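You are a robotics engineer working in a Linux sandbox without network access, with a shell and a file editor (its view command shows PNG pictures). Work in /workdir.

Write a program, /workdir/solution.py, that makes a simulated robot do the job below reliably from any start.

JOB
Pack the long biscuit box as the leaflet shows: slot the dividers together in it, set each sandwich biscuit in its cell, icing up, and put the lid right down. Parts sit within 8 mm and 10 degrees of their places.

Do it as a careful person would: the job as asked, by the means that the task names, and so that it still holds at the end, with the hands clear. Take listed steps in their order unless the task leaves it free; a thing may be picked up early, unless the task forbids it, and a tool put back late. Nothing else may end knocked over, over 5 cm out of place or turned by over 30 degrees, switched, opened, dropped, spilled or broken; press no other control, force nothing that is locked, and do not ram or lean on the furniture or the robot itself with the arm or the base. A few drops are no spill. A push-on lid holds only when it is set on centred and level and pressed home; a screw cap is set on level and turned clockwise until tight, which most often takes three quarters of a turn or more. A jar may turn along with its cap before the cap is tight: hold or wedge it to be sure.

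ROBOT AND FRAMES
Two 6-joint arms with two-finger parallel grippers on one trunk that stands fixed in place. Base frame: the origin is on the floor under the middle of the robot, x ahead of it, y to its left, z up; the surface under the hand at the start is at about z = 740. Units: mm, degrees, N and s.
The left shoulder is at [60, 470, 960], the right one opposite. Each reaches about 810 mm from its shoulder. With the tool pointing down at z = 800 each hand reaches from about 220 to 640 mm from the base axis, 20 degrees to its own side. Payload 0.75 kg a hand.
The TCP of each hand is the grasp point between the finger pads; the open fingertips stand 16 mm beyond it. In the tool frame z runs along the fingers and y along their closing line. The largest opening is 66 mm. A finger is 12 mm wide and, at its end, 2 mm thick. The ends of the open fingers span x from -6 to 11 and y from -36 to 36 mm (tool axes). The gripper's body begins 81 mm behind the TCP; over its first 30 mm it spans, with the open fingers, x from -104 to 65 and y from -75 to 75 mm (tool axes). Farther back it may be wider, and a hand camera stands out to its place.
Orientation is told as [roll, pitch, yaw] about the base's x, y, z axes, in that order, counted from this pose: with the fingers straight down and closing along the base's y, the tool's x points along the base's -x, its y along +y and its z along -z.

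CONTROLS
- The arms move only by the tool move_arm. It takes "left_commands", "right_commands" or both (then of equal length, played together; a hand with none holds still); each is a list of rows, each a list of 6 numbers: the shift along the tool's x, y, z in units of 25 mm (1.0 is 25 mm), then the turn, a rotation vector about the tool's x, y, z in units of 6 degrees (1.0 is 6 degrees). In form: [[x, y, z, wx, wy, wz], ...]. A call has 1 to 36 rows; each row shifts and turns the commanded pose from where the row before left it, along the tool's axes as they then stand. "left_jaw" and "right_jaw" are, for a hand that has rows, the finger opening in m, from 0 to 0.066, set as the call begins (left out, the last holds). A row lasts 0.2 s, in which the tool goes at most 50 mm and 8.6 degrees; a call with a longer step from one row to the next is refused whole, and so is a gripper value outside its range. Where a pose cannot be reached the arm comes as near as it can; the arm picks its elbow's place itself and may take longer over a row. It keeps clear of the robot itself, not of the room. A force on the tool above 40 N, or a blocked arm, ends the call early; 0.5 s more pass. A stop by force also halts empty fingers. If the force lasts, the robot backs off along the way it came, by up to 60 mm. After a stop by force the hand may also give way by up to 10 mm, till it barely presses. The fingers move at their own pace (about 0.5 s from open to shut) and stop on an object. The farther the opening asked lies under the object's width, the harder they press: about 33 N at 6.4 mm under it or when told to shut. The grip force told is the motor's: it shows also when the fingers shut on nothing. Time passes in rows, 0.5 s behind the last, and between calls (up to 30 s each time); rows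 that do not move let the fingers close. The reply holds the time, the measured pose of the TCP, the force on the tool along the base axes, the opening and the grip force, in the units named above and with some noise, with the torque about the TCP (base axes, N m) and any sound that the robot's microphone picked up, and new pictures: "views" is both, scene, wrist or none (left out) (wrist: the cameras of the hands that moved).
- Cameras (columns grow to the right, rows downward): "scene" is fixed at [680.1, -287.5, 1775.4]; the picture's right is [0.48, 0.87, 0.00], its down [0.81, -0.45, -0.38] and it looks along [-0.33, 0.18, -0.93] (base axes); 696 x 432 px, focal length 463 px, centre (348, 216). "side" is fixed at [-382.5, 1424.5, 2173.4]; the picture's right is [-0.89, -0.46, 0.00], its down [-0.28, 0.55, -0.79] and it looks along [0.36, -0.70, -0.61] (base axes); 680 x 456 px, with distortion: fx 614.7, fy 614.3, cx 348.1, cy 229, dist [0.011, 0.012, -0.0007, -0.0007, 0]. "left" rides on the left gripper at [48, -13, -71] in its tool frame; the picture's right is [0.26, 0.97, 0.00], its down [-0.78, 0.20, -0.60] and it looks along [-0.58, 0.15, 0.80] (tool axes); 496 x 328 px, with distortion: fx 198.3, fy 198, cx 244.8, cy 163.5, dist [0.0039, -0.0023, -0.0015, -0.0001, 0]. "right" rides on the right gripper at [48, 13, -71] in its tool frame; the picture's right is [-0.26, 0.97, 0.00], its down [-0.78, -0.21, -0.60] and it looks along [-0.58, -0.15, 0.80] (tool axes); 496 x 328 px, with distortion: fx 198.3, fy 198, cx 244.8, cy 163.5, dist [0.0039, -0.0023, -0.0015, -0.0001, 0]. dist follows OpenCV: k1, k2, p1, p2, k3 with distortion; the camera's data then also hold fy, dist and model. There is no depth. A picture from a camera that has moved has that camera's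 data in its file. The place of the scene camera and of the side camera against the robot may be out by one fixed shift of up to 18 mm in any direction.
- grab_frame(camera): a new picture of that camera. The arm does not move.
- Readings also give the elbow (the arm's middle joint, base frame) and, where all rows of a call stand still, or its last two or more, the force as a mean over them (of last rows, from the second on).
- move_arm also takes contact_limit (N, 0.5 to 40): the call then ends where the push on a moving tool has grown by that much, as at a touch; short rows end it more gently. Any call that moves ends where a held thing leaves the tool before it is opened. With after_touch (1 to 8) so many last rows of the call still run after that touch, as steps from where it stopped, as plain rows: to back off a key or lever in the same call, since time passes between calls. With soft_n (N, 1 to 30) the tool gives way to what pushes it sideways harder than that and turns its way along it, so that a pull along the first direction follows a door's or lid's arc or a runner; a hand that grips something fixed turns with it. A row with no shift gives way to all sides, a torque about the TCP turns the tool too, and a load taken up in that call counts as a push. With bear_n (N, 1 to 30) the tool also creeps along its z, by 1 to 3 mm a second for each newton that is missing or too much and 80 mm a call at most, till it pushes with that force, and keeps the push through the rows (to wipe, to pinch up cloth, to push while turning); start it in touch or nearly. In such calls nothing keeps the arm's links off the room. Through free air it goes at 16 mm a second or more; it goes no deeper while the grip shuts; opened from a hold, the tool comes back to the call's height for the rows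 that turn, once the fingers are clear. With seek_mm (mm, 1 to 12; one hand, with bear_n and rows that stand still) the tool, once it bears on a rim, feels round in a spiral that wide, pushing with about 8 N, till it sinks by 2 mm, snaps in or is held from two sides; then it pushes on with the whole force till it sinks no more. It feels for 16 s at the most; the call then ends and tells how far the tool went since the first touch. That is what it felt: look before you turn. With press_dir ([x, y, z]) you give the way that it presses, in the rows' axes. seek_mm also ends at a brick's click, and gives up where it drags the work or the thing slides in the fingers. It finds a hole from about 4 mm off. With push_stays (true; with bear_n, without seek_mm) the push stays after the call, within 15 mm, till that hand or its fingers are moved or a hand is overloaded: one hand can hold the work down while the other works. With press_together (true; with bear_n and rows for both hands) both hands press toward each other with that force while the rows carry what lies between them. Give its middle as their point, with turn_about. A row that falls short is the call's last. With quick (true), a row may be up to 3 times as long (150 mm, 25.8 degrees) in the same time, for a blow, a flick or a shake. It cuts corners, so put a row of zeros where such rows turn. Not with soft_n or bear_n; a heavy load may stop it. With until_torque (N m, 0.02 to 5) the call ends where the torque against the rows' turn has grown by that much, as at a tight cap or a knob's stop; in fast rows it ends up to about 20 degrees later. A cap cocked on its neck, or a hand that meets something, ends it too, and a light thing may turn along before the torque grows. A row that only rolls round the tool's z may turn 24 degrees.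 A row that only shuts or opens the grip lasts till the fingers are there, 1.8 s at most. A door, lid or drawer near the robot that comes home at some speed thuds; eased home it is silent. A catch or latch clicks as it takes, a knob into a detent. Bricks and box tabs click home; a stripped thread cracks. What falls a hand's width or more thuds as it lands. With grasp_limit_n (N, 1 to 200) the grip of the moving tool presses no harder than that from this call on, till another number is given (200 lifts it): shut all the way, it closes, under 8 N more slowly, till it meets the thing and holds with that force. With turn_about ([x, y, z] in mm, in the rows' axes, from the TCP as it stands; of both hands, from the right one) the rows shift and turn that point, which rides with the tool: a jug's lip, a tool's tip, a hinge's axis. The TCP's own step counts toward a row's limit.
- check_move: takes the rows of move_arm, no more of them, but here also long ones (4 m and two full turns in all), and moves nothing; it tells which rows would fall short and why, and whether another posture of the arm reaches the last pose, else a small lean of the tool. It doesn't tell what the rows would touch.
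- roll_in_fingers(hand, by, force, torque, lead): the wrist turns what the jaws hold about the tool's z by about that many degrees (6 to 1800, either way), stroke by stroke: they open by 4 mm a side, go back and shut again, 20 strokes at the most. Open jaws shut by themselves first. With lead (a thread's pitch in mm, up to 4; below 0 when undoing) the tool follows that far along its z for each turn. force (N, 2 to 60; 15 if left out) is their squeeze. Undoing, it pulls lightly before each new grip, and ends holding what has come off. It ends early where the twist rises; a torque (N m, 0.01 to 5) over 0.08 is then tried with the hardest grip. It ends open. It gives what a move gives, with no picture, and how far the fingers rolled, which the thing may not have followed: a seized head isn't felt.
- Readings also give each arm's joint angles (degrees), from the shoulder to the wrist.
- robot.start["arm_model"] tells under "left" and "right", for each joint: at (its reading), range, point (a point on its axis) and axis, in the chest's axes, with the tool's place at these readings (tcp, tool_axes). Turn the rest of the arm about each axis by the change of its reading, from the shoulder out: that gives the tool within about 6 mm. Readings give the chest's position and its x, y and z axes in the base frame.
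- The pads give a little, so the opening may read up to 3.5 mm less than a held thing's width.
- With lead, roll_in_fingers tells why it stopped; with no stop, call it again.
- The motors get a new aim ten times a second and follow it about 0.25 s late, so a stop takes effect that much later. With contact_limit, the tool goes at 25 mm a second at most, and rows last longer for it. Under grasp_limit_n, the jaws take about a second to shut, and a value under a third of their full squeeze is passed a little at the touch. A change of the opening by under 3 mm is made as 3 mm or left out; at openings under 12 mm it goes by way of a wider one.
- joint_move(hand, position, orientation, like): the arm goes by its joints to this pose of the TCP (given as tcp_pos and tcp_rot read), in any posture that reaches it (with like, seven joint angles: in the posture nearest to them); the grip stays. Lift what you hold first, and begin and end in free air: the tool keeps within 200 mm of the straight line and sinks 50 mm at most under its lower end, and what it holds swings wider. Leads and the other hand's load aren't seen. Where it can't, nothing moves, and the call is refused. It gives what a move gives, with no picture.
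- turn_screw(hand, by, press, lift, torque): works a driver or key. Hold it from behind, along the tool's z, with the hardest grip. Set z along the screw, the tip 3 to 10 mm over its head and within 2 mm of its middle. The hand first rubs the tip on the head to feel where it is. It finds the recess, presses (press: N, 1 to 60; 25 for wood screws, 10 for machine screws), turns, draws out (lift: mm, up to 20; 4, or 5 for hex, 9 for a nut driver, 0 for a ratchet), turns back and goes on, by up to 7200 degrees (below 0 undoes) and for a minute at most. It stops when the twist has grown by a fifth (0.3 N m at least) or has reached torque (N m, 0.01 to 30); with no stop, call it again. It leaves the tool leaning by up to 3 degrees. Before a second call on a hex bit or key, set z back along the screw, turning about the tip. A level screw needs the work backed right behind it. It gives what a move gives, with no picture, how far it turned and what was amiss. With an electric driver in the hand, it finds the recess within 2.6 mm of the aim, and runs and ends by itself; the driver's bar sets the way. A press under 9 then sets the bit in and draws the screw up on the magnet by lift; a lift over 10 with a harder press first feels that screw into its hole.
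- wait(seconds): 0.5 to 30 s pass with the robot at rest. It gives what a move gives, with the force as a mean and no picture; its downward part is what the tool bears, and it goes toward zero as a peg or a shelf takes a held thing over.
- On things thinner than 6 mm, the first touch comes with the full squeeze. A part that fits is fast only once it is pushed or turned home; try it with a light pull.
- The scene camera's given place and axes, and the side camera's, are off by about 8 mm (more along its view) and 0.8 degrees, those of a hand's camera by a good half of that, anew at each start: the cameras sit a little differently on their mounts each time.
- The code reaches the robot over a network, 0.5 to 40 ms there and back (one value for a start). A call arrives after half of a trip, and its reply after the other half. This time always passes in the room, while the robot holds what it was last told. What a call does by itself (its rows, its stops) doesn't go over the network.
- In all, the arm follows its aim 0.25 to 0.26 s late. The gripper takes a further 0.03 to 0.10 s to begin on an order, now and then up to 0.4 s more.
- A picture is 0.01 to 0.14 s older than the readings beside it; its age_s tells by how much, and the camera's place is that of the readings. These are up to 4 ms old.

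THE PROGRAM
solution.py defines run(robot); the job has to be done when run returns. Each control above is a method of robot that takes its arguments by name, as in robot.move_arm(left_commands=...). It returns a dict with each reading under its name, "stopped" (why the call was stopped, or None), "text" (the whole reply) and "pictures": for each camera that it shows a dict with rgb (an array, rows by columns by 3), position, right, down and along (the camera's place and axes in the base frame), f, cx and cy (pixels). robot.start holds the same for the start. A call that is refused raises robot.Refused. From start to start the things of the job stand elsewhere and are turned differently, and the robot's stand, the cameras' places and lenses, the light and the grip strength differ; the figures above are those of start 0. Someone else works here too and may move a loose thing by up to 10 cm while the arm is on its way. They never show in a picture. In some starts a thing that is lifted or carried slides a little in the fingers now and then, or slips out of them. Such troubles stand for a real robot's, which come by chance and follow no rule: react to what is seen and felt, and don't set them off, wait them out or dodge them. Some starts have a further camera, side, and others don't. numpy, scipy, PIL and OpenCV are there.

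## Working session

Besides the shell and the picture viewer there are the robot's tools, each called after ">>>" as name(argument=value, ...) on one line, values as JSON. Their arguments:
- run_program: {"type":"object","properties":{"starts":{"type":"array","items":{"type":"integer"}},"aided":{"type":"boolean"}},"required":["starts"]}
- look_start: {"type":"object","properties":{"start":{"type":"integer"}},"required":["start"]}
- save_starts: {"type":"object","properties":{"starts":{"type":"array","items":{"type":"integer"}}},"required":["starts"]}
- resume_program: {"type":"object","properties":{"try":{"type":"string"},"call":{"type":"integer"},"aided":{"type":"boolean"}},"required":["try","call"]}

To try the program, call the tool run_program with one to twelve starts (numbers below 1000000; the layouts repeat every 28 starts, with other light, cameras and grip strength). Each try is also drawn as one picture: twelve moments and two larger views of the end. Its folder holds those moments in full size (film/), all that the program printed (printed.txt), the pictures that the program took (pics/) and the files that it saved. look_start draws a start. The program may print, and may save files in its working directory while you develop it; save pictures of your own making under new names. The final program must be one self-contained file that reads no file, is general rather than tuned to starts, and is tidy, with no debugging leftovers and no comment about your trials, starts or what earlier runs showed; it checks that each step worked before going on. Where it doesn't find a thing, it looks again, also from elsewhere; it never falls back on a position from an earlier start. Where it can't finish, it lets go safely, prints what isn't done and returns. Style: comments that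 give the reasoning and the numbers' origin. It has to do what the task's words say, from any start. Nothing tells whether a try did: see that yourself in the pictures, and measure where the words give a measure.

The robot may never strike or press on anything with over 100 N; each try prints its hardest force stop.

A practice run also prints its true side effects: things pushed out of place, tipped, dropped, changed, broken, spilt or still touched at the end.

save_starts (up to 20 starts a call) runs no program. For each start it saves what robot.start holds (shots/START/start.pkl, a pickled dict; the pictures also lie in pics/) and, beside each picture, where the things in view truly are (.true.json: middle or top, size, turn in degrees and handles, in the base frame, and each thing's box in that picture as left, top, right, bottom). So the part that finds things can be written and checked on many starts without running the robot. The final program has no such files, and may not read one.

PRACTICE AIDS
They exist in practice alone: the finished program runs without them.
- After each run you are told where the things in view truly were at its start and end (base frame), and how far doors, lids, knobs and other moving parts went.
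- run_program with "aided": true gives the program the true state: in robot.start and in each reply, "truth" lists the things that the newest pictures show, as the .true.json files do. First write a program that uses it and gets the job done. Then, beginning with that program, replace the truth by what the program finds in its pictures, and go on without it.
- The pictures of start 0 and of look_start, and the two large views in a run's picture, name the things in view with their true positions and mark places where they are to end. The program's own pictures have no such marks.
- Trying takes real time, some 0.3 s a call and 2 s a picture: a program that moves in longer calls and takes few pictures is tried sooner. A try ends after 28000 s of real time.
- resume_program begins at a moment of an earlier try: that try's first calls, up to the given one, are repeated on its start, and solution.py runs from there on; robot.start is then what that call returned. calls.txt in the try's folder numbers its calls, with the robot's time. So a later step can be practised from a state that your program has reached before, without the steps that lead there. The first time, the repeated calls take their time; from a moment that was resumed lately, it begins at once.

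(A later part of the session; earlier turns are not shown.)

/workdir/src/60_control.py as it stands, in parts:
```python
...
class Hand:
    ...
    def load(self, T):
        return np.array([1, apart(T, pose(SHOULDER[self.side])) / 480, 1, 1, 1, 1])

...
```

```bash
cd /workdir && for s in 222 219 221 214 92 220; do echo -n "$s: "; grep '^shut' runs/069_start$s/log.txt | grep '(1.0' | awk '{printf "%s%s/%s(%s) ",substr($2,1,1),$3,$4,$6}'; echo; done; for s in 220; do for n in $(grep -n 'TROUBLE' runs/069_start$s/log.txt | head -3 | cut -d: -f1); do sed -n "$((n-30)),$((n+3))p" runs/069_start$s/log.txt | cut -c1-120 | sed 's/ sag .*//; s/ off \[.*//'; echo ======; done; done
```

```text
222: r30.0/3.6(2) l30.0/3.3(5) l31.1/3.3(3) r30.5/3.8(2) l30.8/2.4(2) r32.7/3.6(12) l30.5/3.5(5) r31.6/2.7(12) l30.0/3.7(2) l30.0/3.4(2) l31.9/3.5(6) l31.3/2.5(3) r30.5/2.5(4) l30.5/3.2(2) r29.4/3.6(2) 
219: r30.7/2.8(4) l29.3/3.8(2) r30.2/3.5(2) l31.9/3.5(2) r31.6/3.6(2) r30.7/3.3(5) l30.7/3.7(2) r31.6/2.4(3) l30.4/3.5(2) l29.0/7.5(2) l31.3/3.0(2) r32.5/4.0(9) l32.5/2.8(5) r31.3/4.2(7) l31.0/2.7(2) r30.2/3.6(2) l29.9/4.3(7) r30.2/3.8(4) 
221: l30.8/3.1(2) l29.6/3.8(2) l31.2/3.8(2) l31.5/2.6(2) r32.5/3.2(9) l30.6/2.9(5) r29.4/4.2(14) l29.8/3.5(2) l30.6/3.0(2) l31.7/2.7(2) l29.6/3.5(2) r29.4/2.9(3) l30.8/2.8(7) r30.8/2.8(2) 
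214: l29.2/4.3(9) l29.6/4.1(2) l30.2/3.8(2) l29.1/3.7(2) l30.2/3.0(2) r30.2/3.1(7) l30.6/3.1(14) l30.0/3.6(2) l30.3/4.1(2) l30.7/2.5(2) l30.2/3.5(2) r29.8/3.1(4) 
92: l29.6/3.9(7) l30.2/2.7(5) l29.8/3.9(3) l31.0/2.5(2) r33.8/2.4(7) l30.2/3.6(2) r29.1/3.9(2) l29.3/4.7(12) l29.8/3.2(4) l31.0/3.0(2) l30.8/2.5(10) l29.3/3.2(4) r29.3/3.3(7) 
220: l32.8/2.1(18) l33.2/0.9(18) l33.2/3.1(9) l31.9/2.6(8) r34.5/2.3(2) l31.9/2.3(8) r31.9/1.9(10) l31.7/3.4(15) l31.2/3.4(15) l33.9/2.2(7) l32.6/2.2(16) r31.9/2.6(11) 
   fit 80 measure short divider m32 s0.60 pic 33 [ 0.12  0.71 -0.06 -0.69  0.01 -0.25]
   fit 81 measure short divider m38 s0.73 pic 33 [-0.79 -0.25 -0.36 -0.05  0.37 11.66]
   fit 82 measure short divider m40 s0.73 pic 33 [ -0.97   0.16  -0.43   0.06  -0.   -12.25]
   MEASURED short divider [-0.9 -0.1 -0.4] yaw -0.30 tilt 0.01 0.20
      mv r by [-102.05 -303.44  152.59] err [0.15 0.98 1.2 ] str 329
      mv l by [ 106.84 -245.     -6.09] err [-0.33  1.48 -1.05] str 496
look 34 left t=279.5 open 66.0 sq 0.0 [407.8 176.1 934.6] yaw 19.98 tilt -0.00 0.02
   fit 83 locate heart m64 s0.89 pic 34 
      -> heart [390.7 158.4 744.1] yaw 2.59 tilt 0.00 0.00
   fit 84 locate heart m68 s0.94 pic 34 
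      -> heart [458.8 160.0 744.0] yaw 2.02 tilt 0.00 0.00
   fit 85 locate heart m67 s0.93 pic 34 
      -> heart [458.7 293.6 744.0] yaw -0.47 tilt 0.00 0.00
   fit 86 locate heart m62 s0.86 pic 34 
      -> heart [525.2 295.5 744.0] yaw -4.59 tilt 0.00 0.00
   fit 87 locate flower m68 s0.94 pic 34 
      -> flower [393.9 225.8 744.0] yaw 2.02 tilt 0.00 0.00
   fit 88 locate flower m71 s0.99 pic 34 
      -> flower [459.5 226.8 744.0] yaw 0.26 tilt 0.00 0.00
   fit 89 locate flower m68 s0.94 pic 34 
      -> flower [393.0 292.5 744.0] yaw 1.66 tilt 0.00 0.00
   fit 90 locate flower m68 s0.94 pic 34 
      -> flower [526.9 162.8 744.0] yaw 3.60 tilt 0.00 0.00
   fit 91 locate round biscuit m65 s0.90 pic 34 
      -> round biscuit [592.8 163.9 744.0] yaw 15.12 tilt 0.00 0.00
   fit 92 locate round biscuit m68 s0.94 pic 34 
      -> round biscuit [592.6 230.1 744.0] yaw 11.67 tilt 0.00 0.00
      mv l by [ 116.22  112.15 -144.48] err [ 0.98 -1.28  0.32] str 501
look 35 left t=288.2 open 66.0 sq 0.1 [525.3 287.3 790.7] yaw -140.81 tilt 0.21 -0.18
   fit 93 locate heart m0 s0.00 pic 35 
TROUBLE the heart isn't where it was
      mv l by [-42.19  23.51 144.95] err [-0.24  0.38  0.49] str 492
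look 36 left t=294.2 open 66.0 sq 0.0 [483.0 311.2 936.5] yaw -19.85 tilt 0.28 0.15
   fit 94 locate heart m72 s1.00 pic 36 
======
   fit 148 locate box m304 s0.80 pic 50 
      -> box [425.5 -55.6 740.2] yaw 10.98 tilt 0.00 0.00
      mv r by [ -0.5   -1.98 -15.62] err [-1.03 -0.07 -0.36] str 547
      mv r by [1.03 0.07 0.36] err [-1.43  0.62 -0.99] str 547
      mv r by [ 1.43 -0.62  0.99] err [-1.04  0.15 -0.96] str 547
      mv r by [ 1.04 -0.15  0.96] err [-0.73  0.19  0.23] str 547
      mv r by [  0.73  -0.19 -16.23] err [-0.7  -0.42  0.14] str 546
shut right 1.1 21.3 () 1 [407.9 -32.2 766.2] yaw 11.00 tilt 0.08 -4.97
      mv r by [ 0.    0.   22.31] err [ 0.1   0.14 -0.07] str 547
look 51 right t=600.2 open 65.6 sq 0.0 [409.7 -31.8 790.2] yaw 11.16 tilt -0.02 -5.28
   fit 149 locate box m327 s0.92 pic 51 
      -> box [425.1 -55.8 740.2] yaw 10.94 tilt 0.00 0.00
   fit 150 measure short divider m45 s0.80 pic 51 [-0.47  0.02 -0.21  0.21  0.13 -0.26]
   fit 151 measure short divider m37 s0.71 pic 51 [ 0.23  0.78 -0.05 -0.57  0.05 -0.23]
   fit 152 measure short divider m45 s0.80 pic 51 [-0.4  -0.08 -0.18  0.16  0.35 11.69]
   fit 153 measure short divider m44 s0.76 pic 51 [ -0.51   0.13  -0.24   0.21  -0.08 -12.22]
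   MEASURED short divider [-0.5 0.0 -0.2] yaw -0.26 tilt 0.21 0.13
   fit 154 measure short divider m23 s0.62 pic 51 [-0.08  0.1  -0.43 -0.5  -0.07 -0.21]
   fit 155 measure short divider m0 s0.00 pic 51 [0. 0. 0. 0. 0. 0.]
   fit 156 measure short divider m24 s0.65 pic 51 [-0.38  0.18 -0.42 -0.36  1.68  9.81]
   fit 157 measure short divider m23 s0.61 pic 51 [  0.06   0.21  -0.38  -0.57  -1.71 -10.3 ]
   MEASURED short divider [-0.1 0.1 -0.4] yaw -0.21 tilt -0.50 -0.07
      mv r by [-132.85   31.96  126.5 ] err [ 0.96 -0.57 -0.17] str 546
look 52 right t=603.3 open 65.6 sq 0.0 [278.0 -0.3 916.8] yaw -0.08 tilt 0.04 -0.23
      mv r by [  42.04 -439.66   24.49] err [-0.19  0.63  1.42] str 329
      mv l by [ -24.4  -419.12  -25.37] err [ 0.18  1.22 -1.2 ] str 546
look 53 left t=610.2 open 66.0 sq 0.0 [275.3 0.0 916.3] yaw 0.62 tilt -0.03 0.36
      mv l by [ 187.34  295.38 -127.72] err [ 0.95 -2.2  -0.24] str 416
look 54 left t=615.5 open 66.0 sq 0.1 [463.5 293.4 788.6] yaw -44.59 tilt 0.15 -7.17
   fit 158 locate heart m0 s0.00 pic 54 
TROUBLE the heart isn't where it was
      mv l by [-49.52   0.22 147.03] err [ 0.46  1.27 -0.46] str 441
look 55 left t=619.0 open 66.0 sq 0.0 [414.3 294.4 935.5] yaw 0.20 tilt 0.01 0.09
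   fit 159 locate heart m13 s0.41 pic 55 
======
   fit 164 locate heart m40 s0.71 pic 58 
   fit 165 locate heart m18 s0.25 pic 58 
      mv l by [ -0.34 229.73   0.52] err [ 0.38 -1.14 -0.62] str 399
look 59 left t=636.5 open 66.0 sq 0.1 [405.9 419.4 935.1] yaw -0.20 tilt 0.04 -0.07
      mv l by [ 116.14 -229.45  -10.22] err [-0.17  1.16 -0.17] str 539
look 60 left t=640.0 open 66.0 sq 0.0 [522.0 191.1 924.8] yaw 0.31 tilt -0.14 -9.73
   fit 166 locate heart m14 s0.22 pic 60 
   fit 167 locate heart m27 s0.45 pic 60 
      mv l by [-266.67   -1.06   10.8 ] err [-0.63  0.86 -0.06] str 393
look 61 left t=643.3 open 66.0 sq 0.1 [254.5 191.0 935.6] yaw 0.02 tilt 0.01 -0.04
   fit 168 locate heart m26 s0.36 pic 61 
      mv l by [300.83 229.03   0.07] err [-0.27 -1.33 -0.61] str 534
look 62 left t=647.2 open 66.0 sq 0.2 [555.2 418.8 935.1] yaw -0.28 tilt 0.10 -0.09
      mv l by [-299.92    1.24    0.51] err [0.33 0.1  0.06] str 280
look 63 left t=650.6 open 66.0 sq 0.0 [255.4 420.1 935.6] yaw 0.22 tilt -0.06 -0.28
      mv l by [ 113.33 -423.2   -18.2 ] err [ 0.26  1.99 -1.54] str 542
look 64 left t=654.9 open 66.0 sq 0.0 [369.2 -1.4 916.1] yaw -29.87 tilt 0.22 -14.92
   fit 169 locate heart m29 s0.40 pic 64 
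   fit 170 locate heart m29 s0.40 pic 64 
   fit 171 locate heart m29 s0.40 pic 64 
   fit 172 locate heart m25 s0.35 pic 64 
      mv l by [124.08  13.02 -17.66] err [-1.1  -1.96 -0.14] str 560
look 65 left t=657.7 open 66.0 sq 0.0 [492.4 9.5 898.0] yaw -30.31 tilt -0.16 -25.02
   fit 173 locate heart m34 s0.58 pic 65 
   fit 174 locate heart m27 s0.38 pic 65 
   fit 175 locate heart m23 s0.32 pic 65 
   fit 176 locate heart m28 s0.39 pic 65 
   fit 177 locate heart m32 s0.57 pic 65 
   fit 178 locate heart m49 s0.80 pic 65 
      -> heart [604.3 -130.6 764.9] yaw 138.92 tilt 0.00 0.00
TROUBLE there is no room on the table to hand a biscuit over
      mv l by [-191.43  409.35   46.25] err [ 1.96 -1.66  0.57] str 316
      mv r by [-43.26 439.37 -26.12] err [ 1.02 -1.11 -0.47] str 546
look 66 right t=669.8 open 65.6 sq 0.1 [277.5 -0.7 916.2] yaw 0.22 tilt -0.18 0.07
======
```

View /workdir/runs/069_start220/film.png

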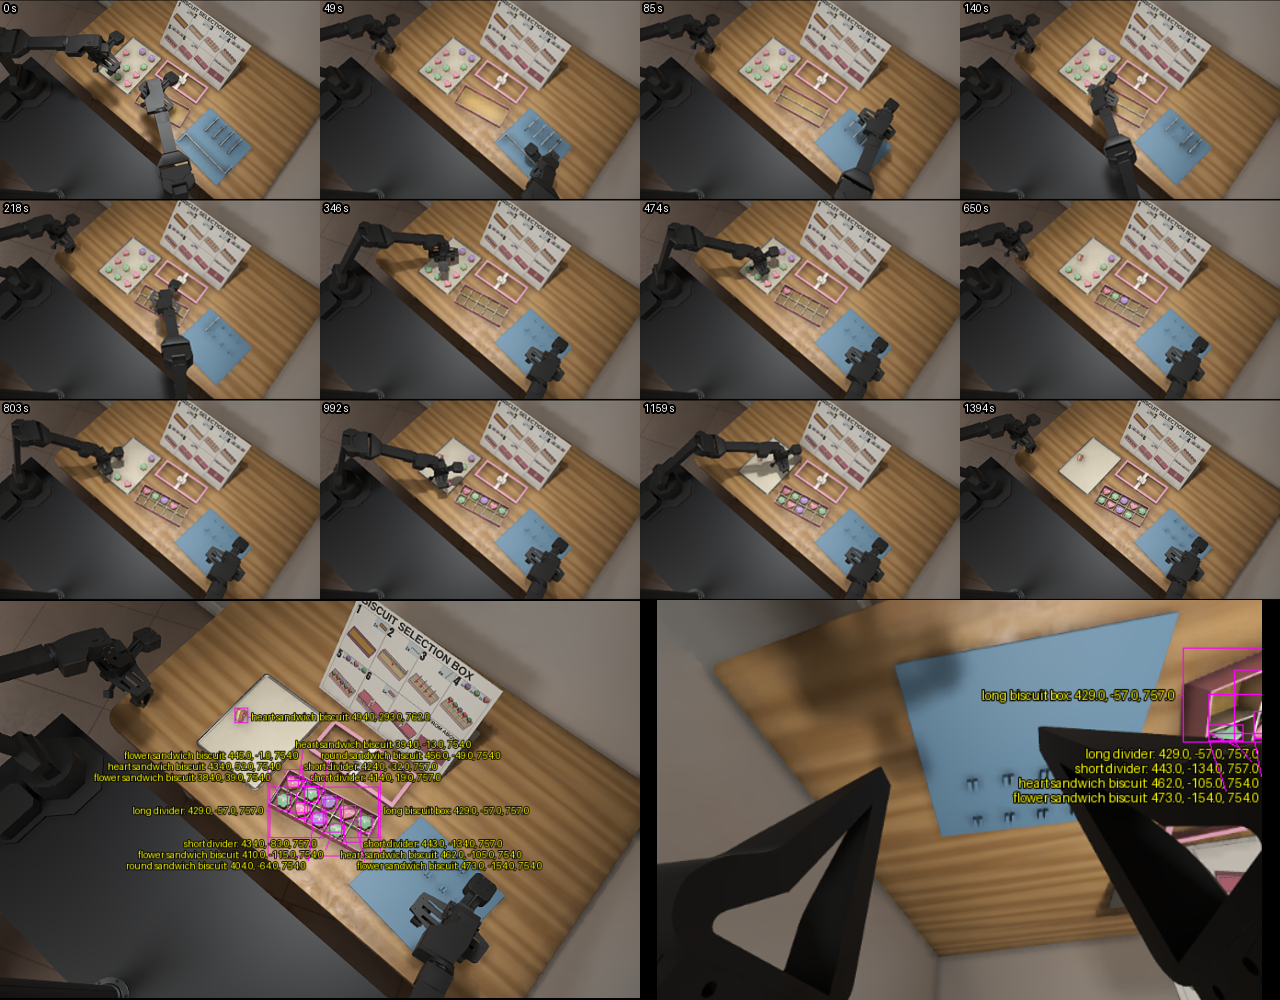

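```bash
cd /workdir && n=$(grep -n '^look 36 ' runs/069_start220/log.txt | cut -d: -f1); sed -n "$n,$((n+22))p" runs/069_start220/log.txt | cut -c1-120 | sed 's/ sag .*//; s/ off \[.*//'; grep "^look 4[0-9]\|^shut" runs/069_start220/log.txt | cut -c1-100 | sed -n 6,22p; python3 - <<'E'
import pickle,cv2,numpy as np
D=pickle.load(open('/workdir/runs/069_start220/dbg.pkl','rb'))
ims=[cv2.imdecode(D['looks'][i-1]['picture']['rgb'],1)[::-1,::-1,::-1] for i in (35,36,37,41,45,55)]
cv2.imwrite('/workdir/v_tip.png',np.vstack([np.hstack(ims[:3]),np.hstack(ims[3:])]))
E
```

```text
look 36 left t=294.2 open 66.0 sq 0.0 [483.0 311.2 936.5] yaw -19.85 tilt 0.28 0.15
   fit 94 locate heart m72 s1.00 pic 36 
      -> heart [487.2 250.7 744.4] yaw 1.08 tilt 0.00 0.00
      mv l by [   5.11  -65.84 -147.09] err [ 1.57  0.42 -0.42] str 486
look 37 left t=300.9 open 66.0 sq 0.1 [490.1 245.8 789.1] yaw -134.38 tilt 0.23 -0.13
   fit 95 locate heart m56 s0.78 pic 37 
      -> heart [486.2 253.1 745.3] yaw 1.10 tilt 0.00 0.00
      mv l by [ -3.08   2.27 -14.1 ] err [1.2  0.13 0.12] str 482
      mv l by [-1.2  -0.13 -0.12] err [-0.41  0.08 -0.5 ] str 482
      mv l by [  0.41  -0.08 -15.5 ] err [ 0.35 -1.31  3.31] str 482
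      mv l by [-0.35  1.31 -3.31] err [ 1.21 -1.97  3.  ] str 482
      mv l by [-1.21  1.97 -3.  ] err [ 0.5  -1.32  3.11] str 482
shut left 32.8 2.1 (1.0,) 18 [484.4 248.8 752.1] yaw -134.92 tilt -0.76 -0.36
      mv l by [ 0.    0.   49.08] err [-0.87  0.67 -3.83] str 485
      mv l by [ -52.25 -203.63    3.24] err [ 0.33  3.23 -3.96] str 567
look 38 left t=387.5 open 32.8 sq 2.2 [432.0 48.6 797.5] yaw -124.81 tilt -0.54 0.02
   fit 96 <genexpr> heart m43 s0.78 pic 38 [ 1.36  0.24 -2.67 -0.26 -1.66  2.27]
   fit 97 <genexpr> heart m43 s0.81 pic 38 [ 2.18  0.1  -3.77  0.12  1.05  1.96]
   fit 98 locate box m225 s0.84 pic 38 
      -> box [425.2 -54.6 740.1] yaw 10.41 tilt 0.00 0.00
   IN BOX heart [31.0 107.4 46.7] yaw -1.84 tilt -0.52 0.04
      mv l by [-4.09 -4.26 -8.74] err [ 0.74  1.33 -2.14] str 568
      mv l by [-0.74 -1.33  2.14] err [-0.36  0.92 -1.52] str 568
shut left 32.8 2.1 (1.0,) 18 [484.4 248.8 752.1] yaw -134.92 tilt -0.76 -0.36
look 40 left t=399.7 open 65.8 sq 0.1 [431.9 45.8 789.0] yaw -123.04 tilt -0.79 1.59
look 41 left t=406.1 open 65.8 sq 0.2 [458.3 222.6 790.7] yaw -28.88 tilt -1.09 -13.29
shut left 33.2 0.9 (1.0,) 18 [461.5 220.8 753.3] yaw -28.99 tilt 0.18 -13.62
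look 42 left t=486.7 open 33.2 sq 1.9 [443.7 0.7 800.2] yaw -19.28 tilt -0.03 -13.77
look 43 left t=494.1 open 33.2 sq 1.5 [441.3 2.4 768.0] yaw -20.35 tilt 0.71 -13.81
look 44 left t=499.6 open 66.0 sq 0.1 [441.8 -0.3 791.7] yaw -20.38 tilt 0.36 -13.83
look 45 left t=504.0 open 66.0 sq 0.0 [594.7 222.3 791.6] yaw -43.88 tilt -0.88 -28.28
look 46 left t=506.0 open 66.0 sq 0.0 [599.6 219.2 792.4] yaw -43.84 tilt 0.02 -28.25
shut left 33.2 3.1 (1.0,) 9 [596.8 219.3 755.8] yaw -44.19 tilt 0.01 -27.80
look 47 left t=558.9 open 33.2 sq 2.3 [457.2 -49.7 803.2] yaw -34.11 tilt -0.13 -27.55
look 48 left t=564.4 open 33.2 sq 2.1 [456.0 -49.4 764.9] yaw -36.78 tilt 1.19 -30.17
look 49 left t=571.1 open 66.0 sq 0.1 [457.6 -49.8 791.1] yaw -36.61 tilt 1.40 -30.66
shut right 1.1 21.3 () 1 [407.9 -32.2 766.2] yaw 11.00 tilt 0.08 -4.97
shut left 31.9 2.6 (1.0,) 8 [463.7 159.8 753.2] yaw -41.79 tilt -0.06 0.55
shut right 34.5 2.3 (1.0,) 2 [320.7 -18.3 748.8] yaw 27.29 tilt 0.01 0.23
shut left 31.9 2.3 (1.0,) 8 [396.6 286.6 756.7] yaw -28.56 tilt -0.14 -6.70
```

View /workdir/v_tip.png

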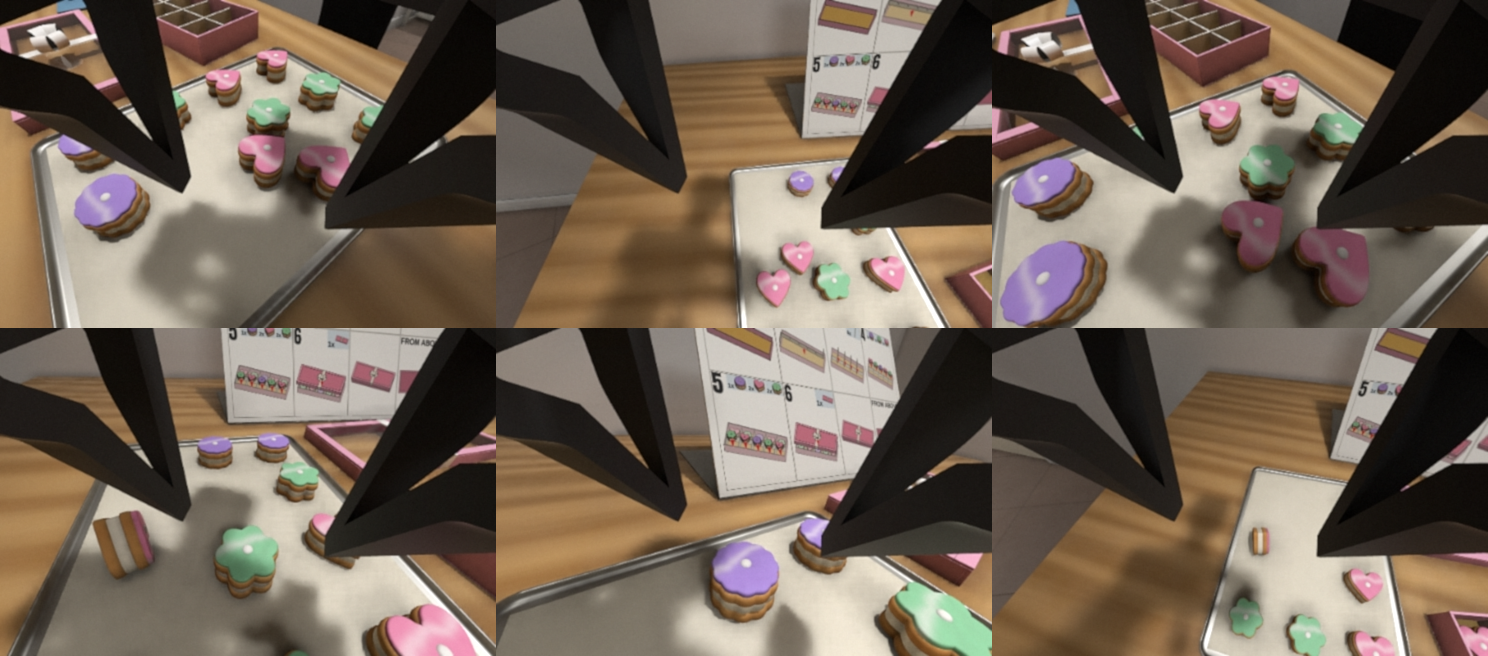

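```bash
cd /workdir && wc -l src/*.py && cat src/70_table.py
```

```text
   97 src/10_geometry.py
   35 src/20_arm.py
  276 src/30_vision.py
   51 src/40_hand.py
  126 src/50_things.py
  275 src/60_control.py
  358 src/70_table.py
  353 src/80_job.py
   63 src/90_run.py
 1634 total

# ---------------------------------------------------------------------------------------------
# Finding things, taking them and carrying them.
# ---------------------------------------------------------------------------------------------

# Spots to look at in a search. A picture from 300 mm covers some 200 mm ahead and 500 mm across.
SPOTS = {"left": [(x, y) for x in (450, 300, 600) for y in (190, -50, 420)],
         "right": [(x, y) for x in (420, 560, 280) for y in (-130, -430, 50)]}
# Nothing of the job stands higher than the box, so all is carried over this level.
CLEAR = TABLE + RIM + 14
# The long divider's far end sinks by 4 mm for each degree that it slides in the fingers, so it goes higher.
DROOP = 50.0
OPEN = 66.0


def pinch(x, y, z, yaw, lean):
    """A tool pose whose pads, 4 mm above their tips, meet at a point. A lean about the closing
    line draws the wrist back to the camera's side and leaves the pads upright."""
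    return flat(x, y, z, yaw) @ turn("y", -lean) @ DOWN @ shift(-1.7, 0, 4 - TIP)


def easiest(hand, options, *stations, lift=48.0):
    """Of (cost, tool pose on a thing) options, the one that is easiest at all the thing's stations
    and at the height lift over them."""
    costs = [cost + max(hand.strain(shift(z=z) @ S @ G) for S in stations for z in {0, lift}) for cost, G in options]
    return min(costs), options[int(np.argmin(costs))][1]


def cheapest(plans):
    return min(plans, key=lambda plan: plan[0])


def over(thing, T, margin=0.0):
    """Whether T lies over the footprint of the box or of the lid."""
    return (np.abs((inv(thing.T) @ T)[:2, 3]) < np.array([57, 135]) + margin).all()


class Table:
    """What is known of the things on the table, and the two hands that work there."""

    def __init__(self, robot):
        self.hands = self.right, self.left = Hand(robot, "right"), Hand(robot, "left")
        self.things, self.likenesses, self.lost, self.searches = [], [], {}, 0
        self.box = self.front = self.spots = None
        self.nudge = np.eye(4)

    def packed(self):
        return [thing for thing in self.things if thing.seat is not None]

    def loose(self, kind):
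        return [thing for thing in self.things if thing.kind is kind and thing.seat is None]

    def holder(self):
        return next((hand for hand in self.hands if hand.held), None)

    def around(self, thing):
        """The things that may cover this one in a picture."""
        return [other for other in self.things if other not in (thing, self.left.held, self.right.held)
                and apart(other.T, thing.T) < other.kind.radius + thing.kind.radius + 40]

    def forget(self, thing):
        """The next search for this kind of thing begins where this one has got lost."""
        self.things.remove(thing)
        self.lost[thing.kind] = thing.T[:2, 3]

    def carry(self, hand, *goals, **how):
        """Moves, and makes sure that the arm got through and still holds what it held."""
        done = hand.move(*goals, **how)
        stop = hand.reply["stopped"] or "it is held back"
        if hand.held:
            thing = hand.held
            thing.T = hand.T @ hand.grip
            if not done:
                hand.wait(1.5)
            if not hand.holds():
                hand.held = None
                self.forget(thing)
                raise Trouble(f"the {thing.kind.name} has slipped out of the fingers")
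        if not done:
            raise Trouble(f"the {hand.side} arm has stopped short: {stop}")

    def rise(self, hand):
        """Lifts the fingertips, and what they hold, straight up over everything."""
        for attempt in range(3):
            low = apply(hand.T, (0, 0, TIP))[2]
            if hand.held:
                bottom = apply(hand.T @ hand.grip, hand.held.kind.shape.corners)[:, 2].min()
                low = min(low, bottom - DROOP * (hand.held.kind is LONG))
            if low < CLEAR - 5:
                if attempt:
                    # So far behind its aim, the arm isn't aimed where it is thought to be.
                    hand.aim = hand.idle()
                self.carry(hand, shift(z=CLEAR - low) @ hand.T, pace=8, touching=True)

    def park(self, hand):
        if apart(hand.T, PARK[hand.side]) > 30:
            self.rise(hand)
            self.carry(hand, PARK[hand.side], pace=45)

    def travel(self, hand, T):
        """Goes to T over everything, with the other hand out of the way. Empty fingers open wide."""
        self.park(self.left if hand is self.right else self.right)
        self.rise(hand)
        self.carry(hand, T, pace=25 if hand.held else 45, jaw=None if hand.held else OPEN)

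    def overlook(self, hand, point, distance=300.0, yaw=0.0):
        """Shows a point to the hand's camera, 18 degrees off the fingers' line, where they hide nothing."""
        ray = np.array([-np.sin(np.radians(18)), 0, np.cos(np.radians(18))])
        options = []
        for turned, lean in itertools.product(range(-90, 91, 15), range(-10, 50, 5)):
            T = turn("z", yaw + turned) @ turn("y", -lean) @ DOWN @ pose((-48, 0, 71) - distance * ray)
            options.append(((turned / 45) ** 2 + (lean / 20) ** 2, T))
        cost, T = easiest(hand, options, pose(point), lift=0)
        if np.isfinite(cost):
            self.travel(hand, pose(point) @ T)
            return hand.look()

    def taken(self, view, kind, T, sought=None):
        """Whether a thing of this kind, or a mere likeness of one, is already known where T shows.
        One picture tells little of the distance, so all along the line of sight counts."""
        def sight(place):
            return apply(place, (0, 0, kind.levels[0])) - view.T[:3, 3]

        return any(norm(np.cross(sight(other.T), sight(T))) < 20 * norm(sight(T))
                   for other in self.things + self.likenesses if other.kind is kind and other is not sought)

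    def candidates(self, view, kind, base, middle, radius, sought=None):
        """search(), without the places of the other things that are known."""
        found = []
        for score, T in search(view, kind, base, middle, radius):
            # Box and lid are both pink frames, but only the lid has a white ribbon across it.
            ribbon = sample(view.share("card"), view.pixels(apply(T, [(x, 0, LID_HEIGHT) for x in range(-40, 41, 5)])))
            mistaken = kind in (BOX, LID) and (ribbon.mean() > 0.6) != (kind is LID)
            if kind is SHORT and over(self.box, T, 10):
                # In the box, only what stands across its middle part isn't a piece of the long divider.
                place = inv(self.box.T) @ T
                mistaken = abs(wrap(yaw_of(place), 180)) > 45 or abs(place[1, 3]) > 2 * PITCH
            # Till the arms are calibrated, a picture is laid flat at a wrong slant and matches less well.
            if score > (0.5 if self.box else 0.3) and not mistaken and not self.taken(view, kind, T, sought):
                found.append(T)
        return found

    def spot(self, hand, kind, base, middle, most=1, astray=False):
        """Adds the things of a kind that the hand's last picture shows well to those known.
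        One that has gone astray may lie on the table, on tray or mat, or at any height in the box."""
        found = []
        for T in self.candidates(hand.view, kind, base, middle, 200)[:most + 3]:
            level_doubt = 0.5 if not astray else 8.0 if over(self.box, T, 10) else 3.0
            thing = Thing(kind, facing(kind, T, self.front or 0), level_doubt)
            # The shaded foot of a short divider may blend into the mat.
            least = 0.56 if kind is SHORT else 0.72
            # A corner of the pink box or lid looks like a heart, but a heart on the tray stands alone.
            surroundings = apply(T, kind.shape.points * (1.5, 1.5, 1))
            if kind is HEART and not astray and hand.view.portion("rose", surroundings) > 0.08:
                continue
            if (len(found) < most and hand.view.shows(hand.view.pixels(apply(T, kind.shape.points))).mean() > 0.7
                    and hand.locate(thing, thing.T, self.around(thing), (25, 25, level_doubt, 10), least)
                    and not self.taken(hand.view, kind, thing.T)):
                self.things.append(thing)
                found.append(thing)
        return found

    def find(self, hand, kind, base, near, most=1):
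        """The loose things of a kind, or the one that has got lost, which may lie at any height.
        Looks near a point from three sides, and then all over the table, till such a thing shows."""
        found, bases, astray = self.loose(kind), [base], kind in self.lost
        if astray:
            near, found, bases = self.lost.pop(kind), [], [base, TABLE + RIM - 10]
            hand = self.left if near[1] > 0 else self.right
        spots = sorted(SPOTS[hand.side], key=lambda spot: norm(np.array(spot) - near))
        # No two searches in a row look from the same side.
        self.searches += not found
        for spot, yaw in [(near, 0), (near, 55), (near, -55)] + [(spot, 0) for spot in spots]:
            if not found and self.overlook(hand, (*spot, TABLE), yaw=yaw + 20 * (self.searches % 3 - 1)):
                for base in bases:
                    found = found or self.spot(hand, kind, base, spot, most, astray)
        if not found:
            self.likenesses.clear()
            if astray and over(self.box, shift(*near)):
                # Nothing may be packed on top of it.
                self.lost[kind] = near
            raise Trouble(f"no {kind.name} is to be seen")
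        return found

    def see(self, hand, thing):
        """Measures a thing in the hand's last picture: where it was, or else somewhere near."""
        before, doubt = thing.T, (15, 15, thing.level_doubt, 10)
        # Seen edge on, little more of a divider shows than its top.
        found = hand.locate(thing, before, self.around(thing), doubt, 0.4 if thing.kind is SHORT else 0.5)
        if not found:
            for T in self.candidates(hand.view, thing.kind, before[2, 3], before[:2, 3], thing.kind.radius, thing)[:3]:
                T = facing(thing.kind, T, yaw_of(before))
                found = found or hand.locate(thing, T, self.around(thing), doubt, 0.65)
        # A fit may slip by one flute of a round biscuit.
        thing.T = facing(thing.kind, thing.T, yaw_of(before))
        if found and thing is self.box:
            for part in self.packed():
                part.T = thing.T @ inv(before) @ part.T
        return found

    def see_box(self, hand):
        """Looks for the box from farther off, and from more than one side if need be."""
        near = self.box.T[:2, 3]
        for offset, yaw in (((0, 0), 0), ((0, 0), 45), ((0, 0), -45), ((70, 0), 0), ((-70, 0), 0)):
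            if self.overlook(hand, (*(near + offset), TABLE), 280, yaw) and self.see(hand, self.box):
                return
        raise Trouble("the box isn't to be seen")

    def calibrate(self, hand, near):
        """Learns an arm's fixed error from views of the box, which is level and of known size."""
        self.things.clear()
        hand.unlearn()
        box, views = self.find(hand, BOX, TABLE, near)[0], 0
        for y, distance, yaw in ((0, 230, 0), (60, 200, -45), (-60, 200, 45), (0, 280, 20), (0, 260, -20)):
            if views < 3 and self.overlook(hand, apply(box.T, (0, y, RIM)), distance, yaw):
                views += hand.locate(box, box.T, [], None, 0.55)
        if views < 2:
            raise Trouble(f"the box doesn't show clearly to the {hand.side} camera")
        hand.fixed = hand.offset
        return box

    def get_bearings(self):
        """Calibrates both arms. An error at the waist can't be told from the place of the box, so
        the two waists are turned till both arms agree on that place."""
        right = self.calibrate(self.right, SPOTS["right"][0])
        left = self.box = self.calibrate(self.left, right.T[:2, 3])
        levers = [np.cross((0, 0, 1), box.T[:3, 3] - SHOULDER[side])[:2]
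                  for box, side in ((left, "left"), (right, "right"))]
        turns = np.degrees(np.linalg.solve(np.c_[levers[0], -levers[1]], (right.T - left.T)[:2, 3]))
        # A greater difference than the waists can have means that the box was moved in between.
        if np.abs(turns).max() < 3.5 * FIXED_ERROR[0]:
            for hand, angle in zip((self.left, self.right), turns):
                hand.fixed = hand.offset = hand.offset + (angle, 0, 0, 0, 0, 0)
            self.box.T = about(SHOULDER["left"], turn("z", turns[0])) @ left.T

    def approach(self, hand, thing, grip, opening):
        """Brings the fingers, at this opening, to a pose on a thing that is measured just before."""
        first = thing.T
        self.rise(hand)
        with contextlib.suppress(hand.robot.Refused):
            hand.anchor(hand.idle())
        for _ in range(3):
            before = thing.T
            self.travel(hand, shift(z=32) @ before @ grip)
            if not (hand.look() and self.see(hand, thing)):
                if thing is self.box:
                    self.see_box(hand)
                else:
                    self.forget(thing)
                raise Trouble(f"the {thing.kind.name} isn't where it was")
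            if apart(before, thing.T) < 8 and abs(wrap(yaw_of(before) - yaw_of(thing.T))) < 8:
                break
        if apart(first, thing.T) > 40:
            raise Trouble(f"the {thing.kind.name} has been moved")
        T = thing.T @ grip
        self.carry(hand, shift(z=16) @ T, pace=5, jaw=opening)
        hand.settle(shift(z=16) @ T, 1.0)
        self.carry(hand, T, pace=3, touching=True)
        if hand.T[2, 3] > T[2, 3] + 5:
            raise Trouble(f"the fingers don't get down to the {thing.kind.name}")
        hand.settle(T, 1.5, tries=2)

    def take(self, hand, thing, grip, opening, widths, limits=HARD):
        """Grips a thing and lifts it. The fingers must stop between the two widths."""
        self.approach(hand, thing, grip, opening)
        hand.shut(limits)
        if not widths[0] < hand.opening < widths[1]:
            hand.set_jaw(opening)
            thing.misses += 1
            if thing.misses == 2 and thing.kind in BISCUITS and not over(self.box, thing.T, -12):
                # It is taken for a likeness, till a search finds nothing better.
                self.things.remove(thing)
                self.likenesses.append(thing)
            raise Trouble(f"the fingers have missed the {thing.kind.name}")
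        hand.held, hand.width, hand.source = thing, hand.opening, thing.T
        hand.grip = hand.first_grip = inv(grip)
        self.rise(hand)

    def put(self, hand, *places, **how):
        """Carries the held thing through these poses in the box's frame."""
        self.carry(hand, *(self.box.T @ place @ inv(hand.grip) for place in places), **how)

    def steady(self, hand, place, within):
        """settle() for the held thing's outermost points, at a pose in the box's frame."""
        hand.settle(self.box.T @ place @ inv(hand.grip), within, apply(hand.grip, hand.held.kind.shape.corners))

    def inspect(self, hand, doubt, box=True, sunk=False):
        """Measures the held thing and the box in one picture; gives the one's pose in the other.
        A divider that is sunk in the box may not stand out there; its last measure then holds."""
        if not (hand.look() and (hand.locate_held(self.around(hand.held), doubt) or sunk)):
            raise Trouble(f"the {hand.held.kind.name} doesn't show in the fingers")
        if box and not self.see(hand, self.box):
            self.see_box(hand)
            raise Trouble("the box isn't where it was")
        hand.held.T = hand.T @ hand.grip
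        return inv(self.box.T) @ hand.held.T

    def offer(self, hand, place, doubt):
        """Brings the held thing to a pose over the box, and measures both from there."""
        for _ in range(4):
            self.travel(hand, self.box.T @ place @ inv(hand.grip))
            if norm(unstep(inv(place) @ self.inspect(hand, doubt))) < 7:
                return
        raise Trouble("the box doesn't stay put")

    def let_go(self, hand, opening, rest):
        """Opens the fingers and draws them out. The thing is taken to have come to rest at rest."""
        # An arm that still pressed would spring forward as the grip opens.
        hand.relax()
        hand.set_jaw(opening)
        hand.held.T, hand.held = rest, None
        self.rise(hand)

    def set_down(self, hand, rest, doubt=None):
        """Sets the held thing down at a pose in the open; with a doubt, it is measured first."""
        self.travel(hand, shift(z=max(CLEAR - rest[2, 3], 14)) @ rest @ inv(hand.grip))
        if doubt and hand.look():
            hand.locate_held(self.around(hand.held), doubt)
        self.carry(hand, shift(z=0.5) @ rest @ inv(hand.grip), pace=4, touching=True)
        self.let_go(hand, min(hand.width + 20, OPEN), rest)

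    def put_back(self):
        """Sets what a hand holds down where it came from. However the thing sits in the fingers by
        now, the arm reaches the pose in which it took it."""
        hand = self.holder()
        if hand:
            hand.grip = hand.first_grip
            self.set_down(hand, shift(z=2) @ hand.source)

    def measure(self, hand, part):
        """The pose in the box's frame, tilted or not, of a packed part that lies in its seat or
        somewhat above it; None if it doesn't show so in the hand's last picture."""
        box = inv(hand.view.T) @ self.box.T
        covers = [(other.kind.shape, inv(hand.view.T) @ other.T) for other in self.around(part)]
        guesses = [part.seat, shift(z=10) @ part.seat]
        if part.kind is SHORT:
            guesses += [part.seat @ turn("z", angle) for angle in (-12, 12)]
        fits = [fit_outline(hand.view, lambda x: [(part.kind.shape, box @ guess @ step(x))],
                            (3, 3, 2, 2, 2, 5), lambda x: covers, (9, 5, 3, 2)) for guess in guesses]
        # The seat is the likeliest, so another guess has to fit clearly better.
        best = int(np.argmax([fit.share - 0.1 * (i > 0) for i, fit in enumerate(fits)]))
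        return guesses[best] @ step(fits[best].x) if fits[best].share > 0.5 and fits[best].matched > 15 else None

    def clearing(self):
        """Spots of bare table before the box. Each hand looks, as glare and shadow move with it."""
        x, y = np.meshgrid(np.arange(140, 520, 2.0), np.arange(-180, 180, 2.0), indexing="ij")
        bare = np.zeros(x.shape, bool)
        for hand in self.hands:
            view = self.overlook(hand, (self.box.T[0, 3] - 110, 0, TABLE), 280)
            if view:
                pixels = view.pixels(np.stack([x, y, 0 * x + TABLE], axis=-1))
                wood = view.shows(pixels) & (sample(view.share("wood"), pixels) > 0.5)
                lit = sample(view.smooth, pixels).max(axis=-1)
                # The floor beyond the edge is brown too, but lies in the dark.
                bare |= wood & (lit > 0.5 * np.percentile(np.r_[lit[wood], 0], 80))
        bare = np.pad(cv2.medianBlur(bare.astype(np.uint8), 5), 1)
        room = 2 * cv2.distanceTransform(bare, cv2.DIST_L2, 5)[1:-1, 1:-1]
        return np.stack([x, y, room], axis=-1)[::5, ::5][room[::5, ::5] > 20]
```

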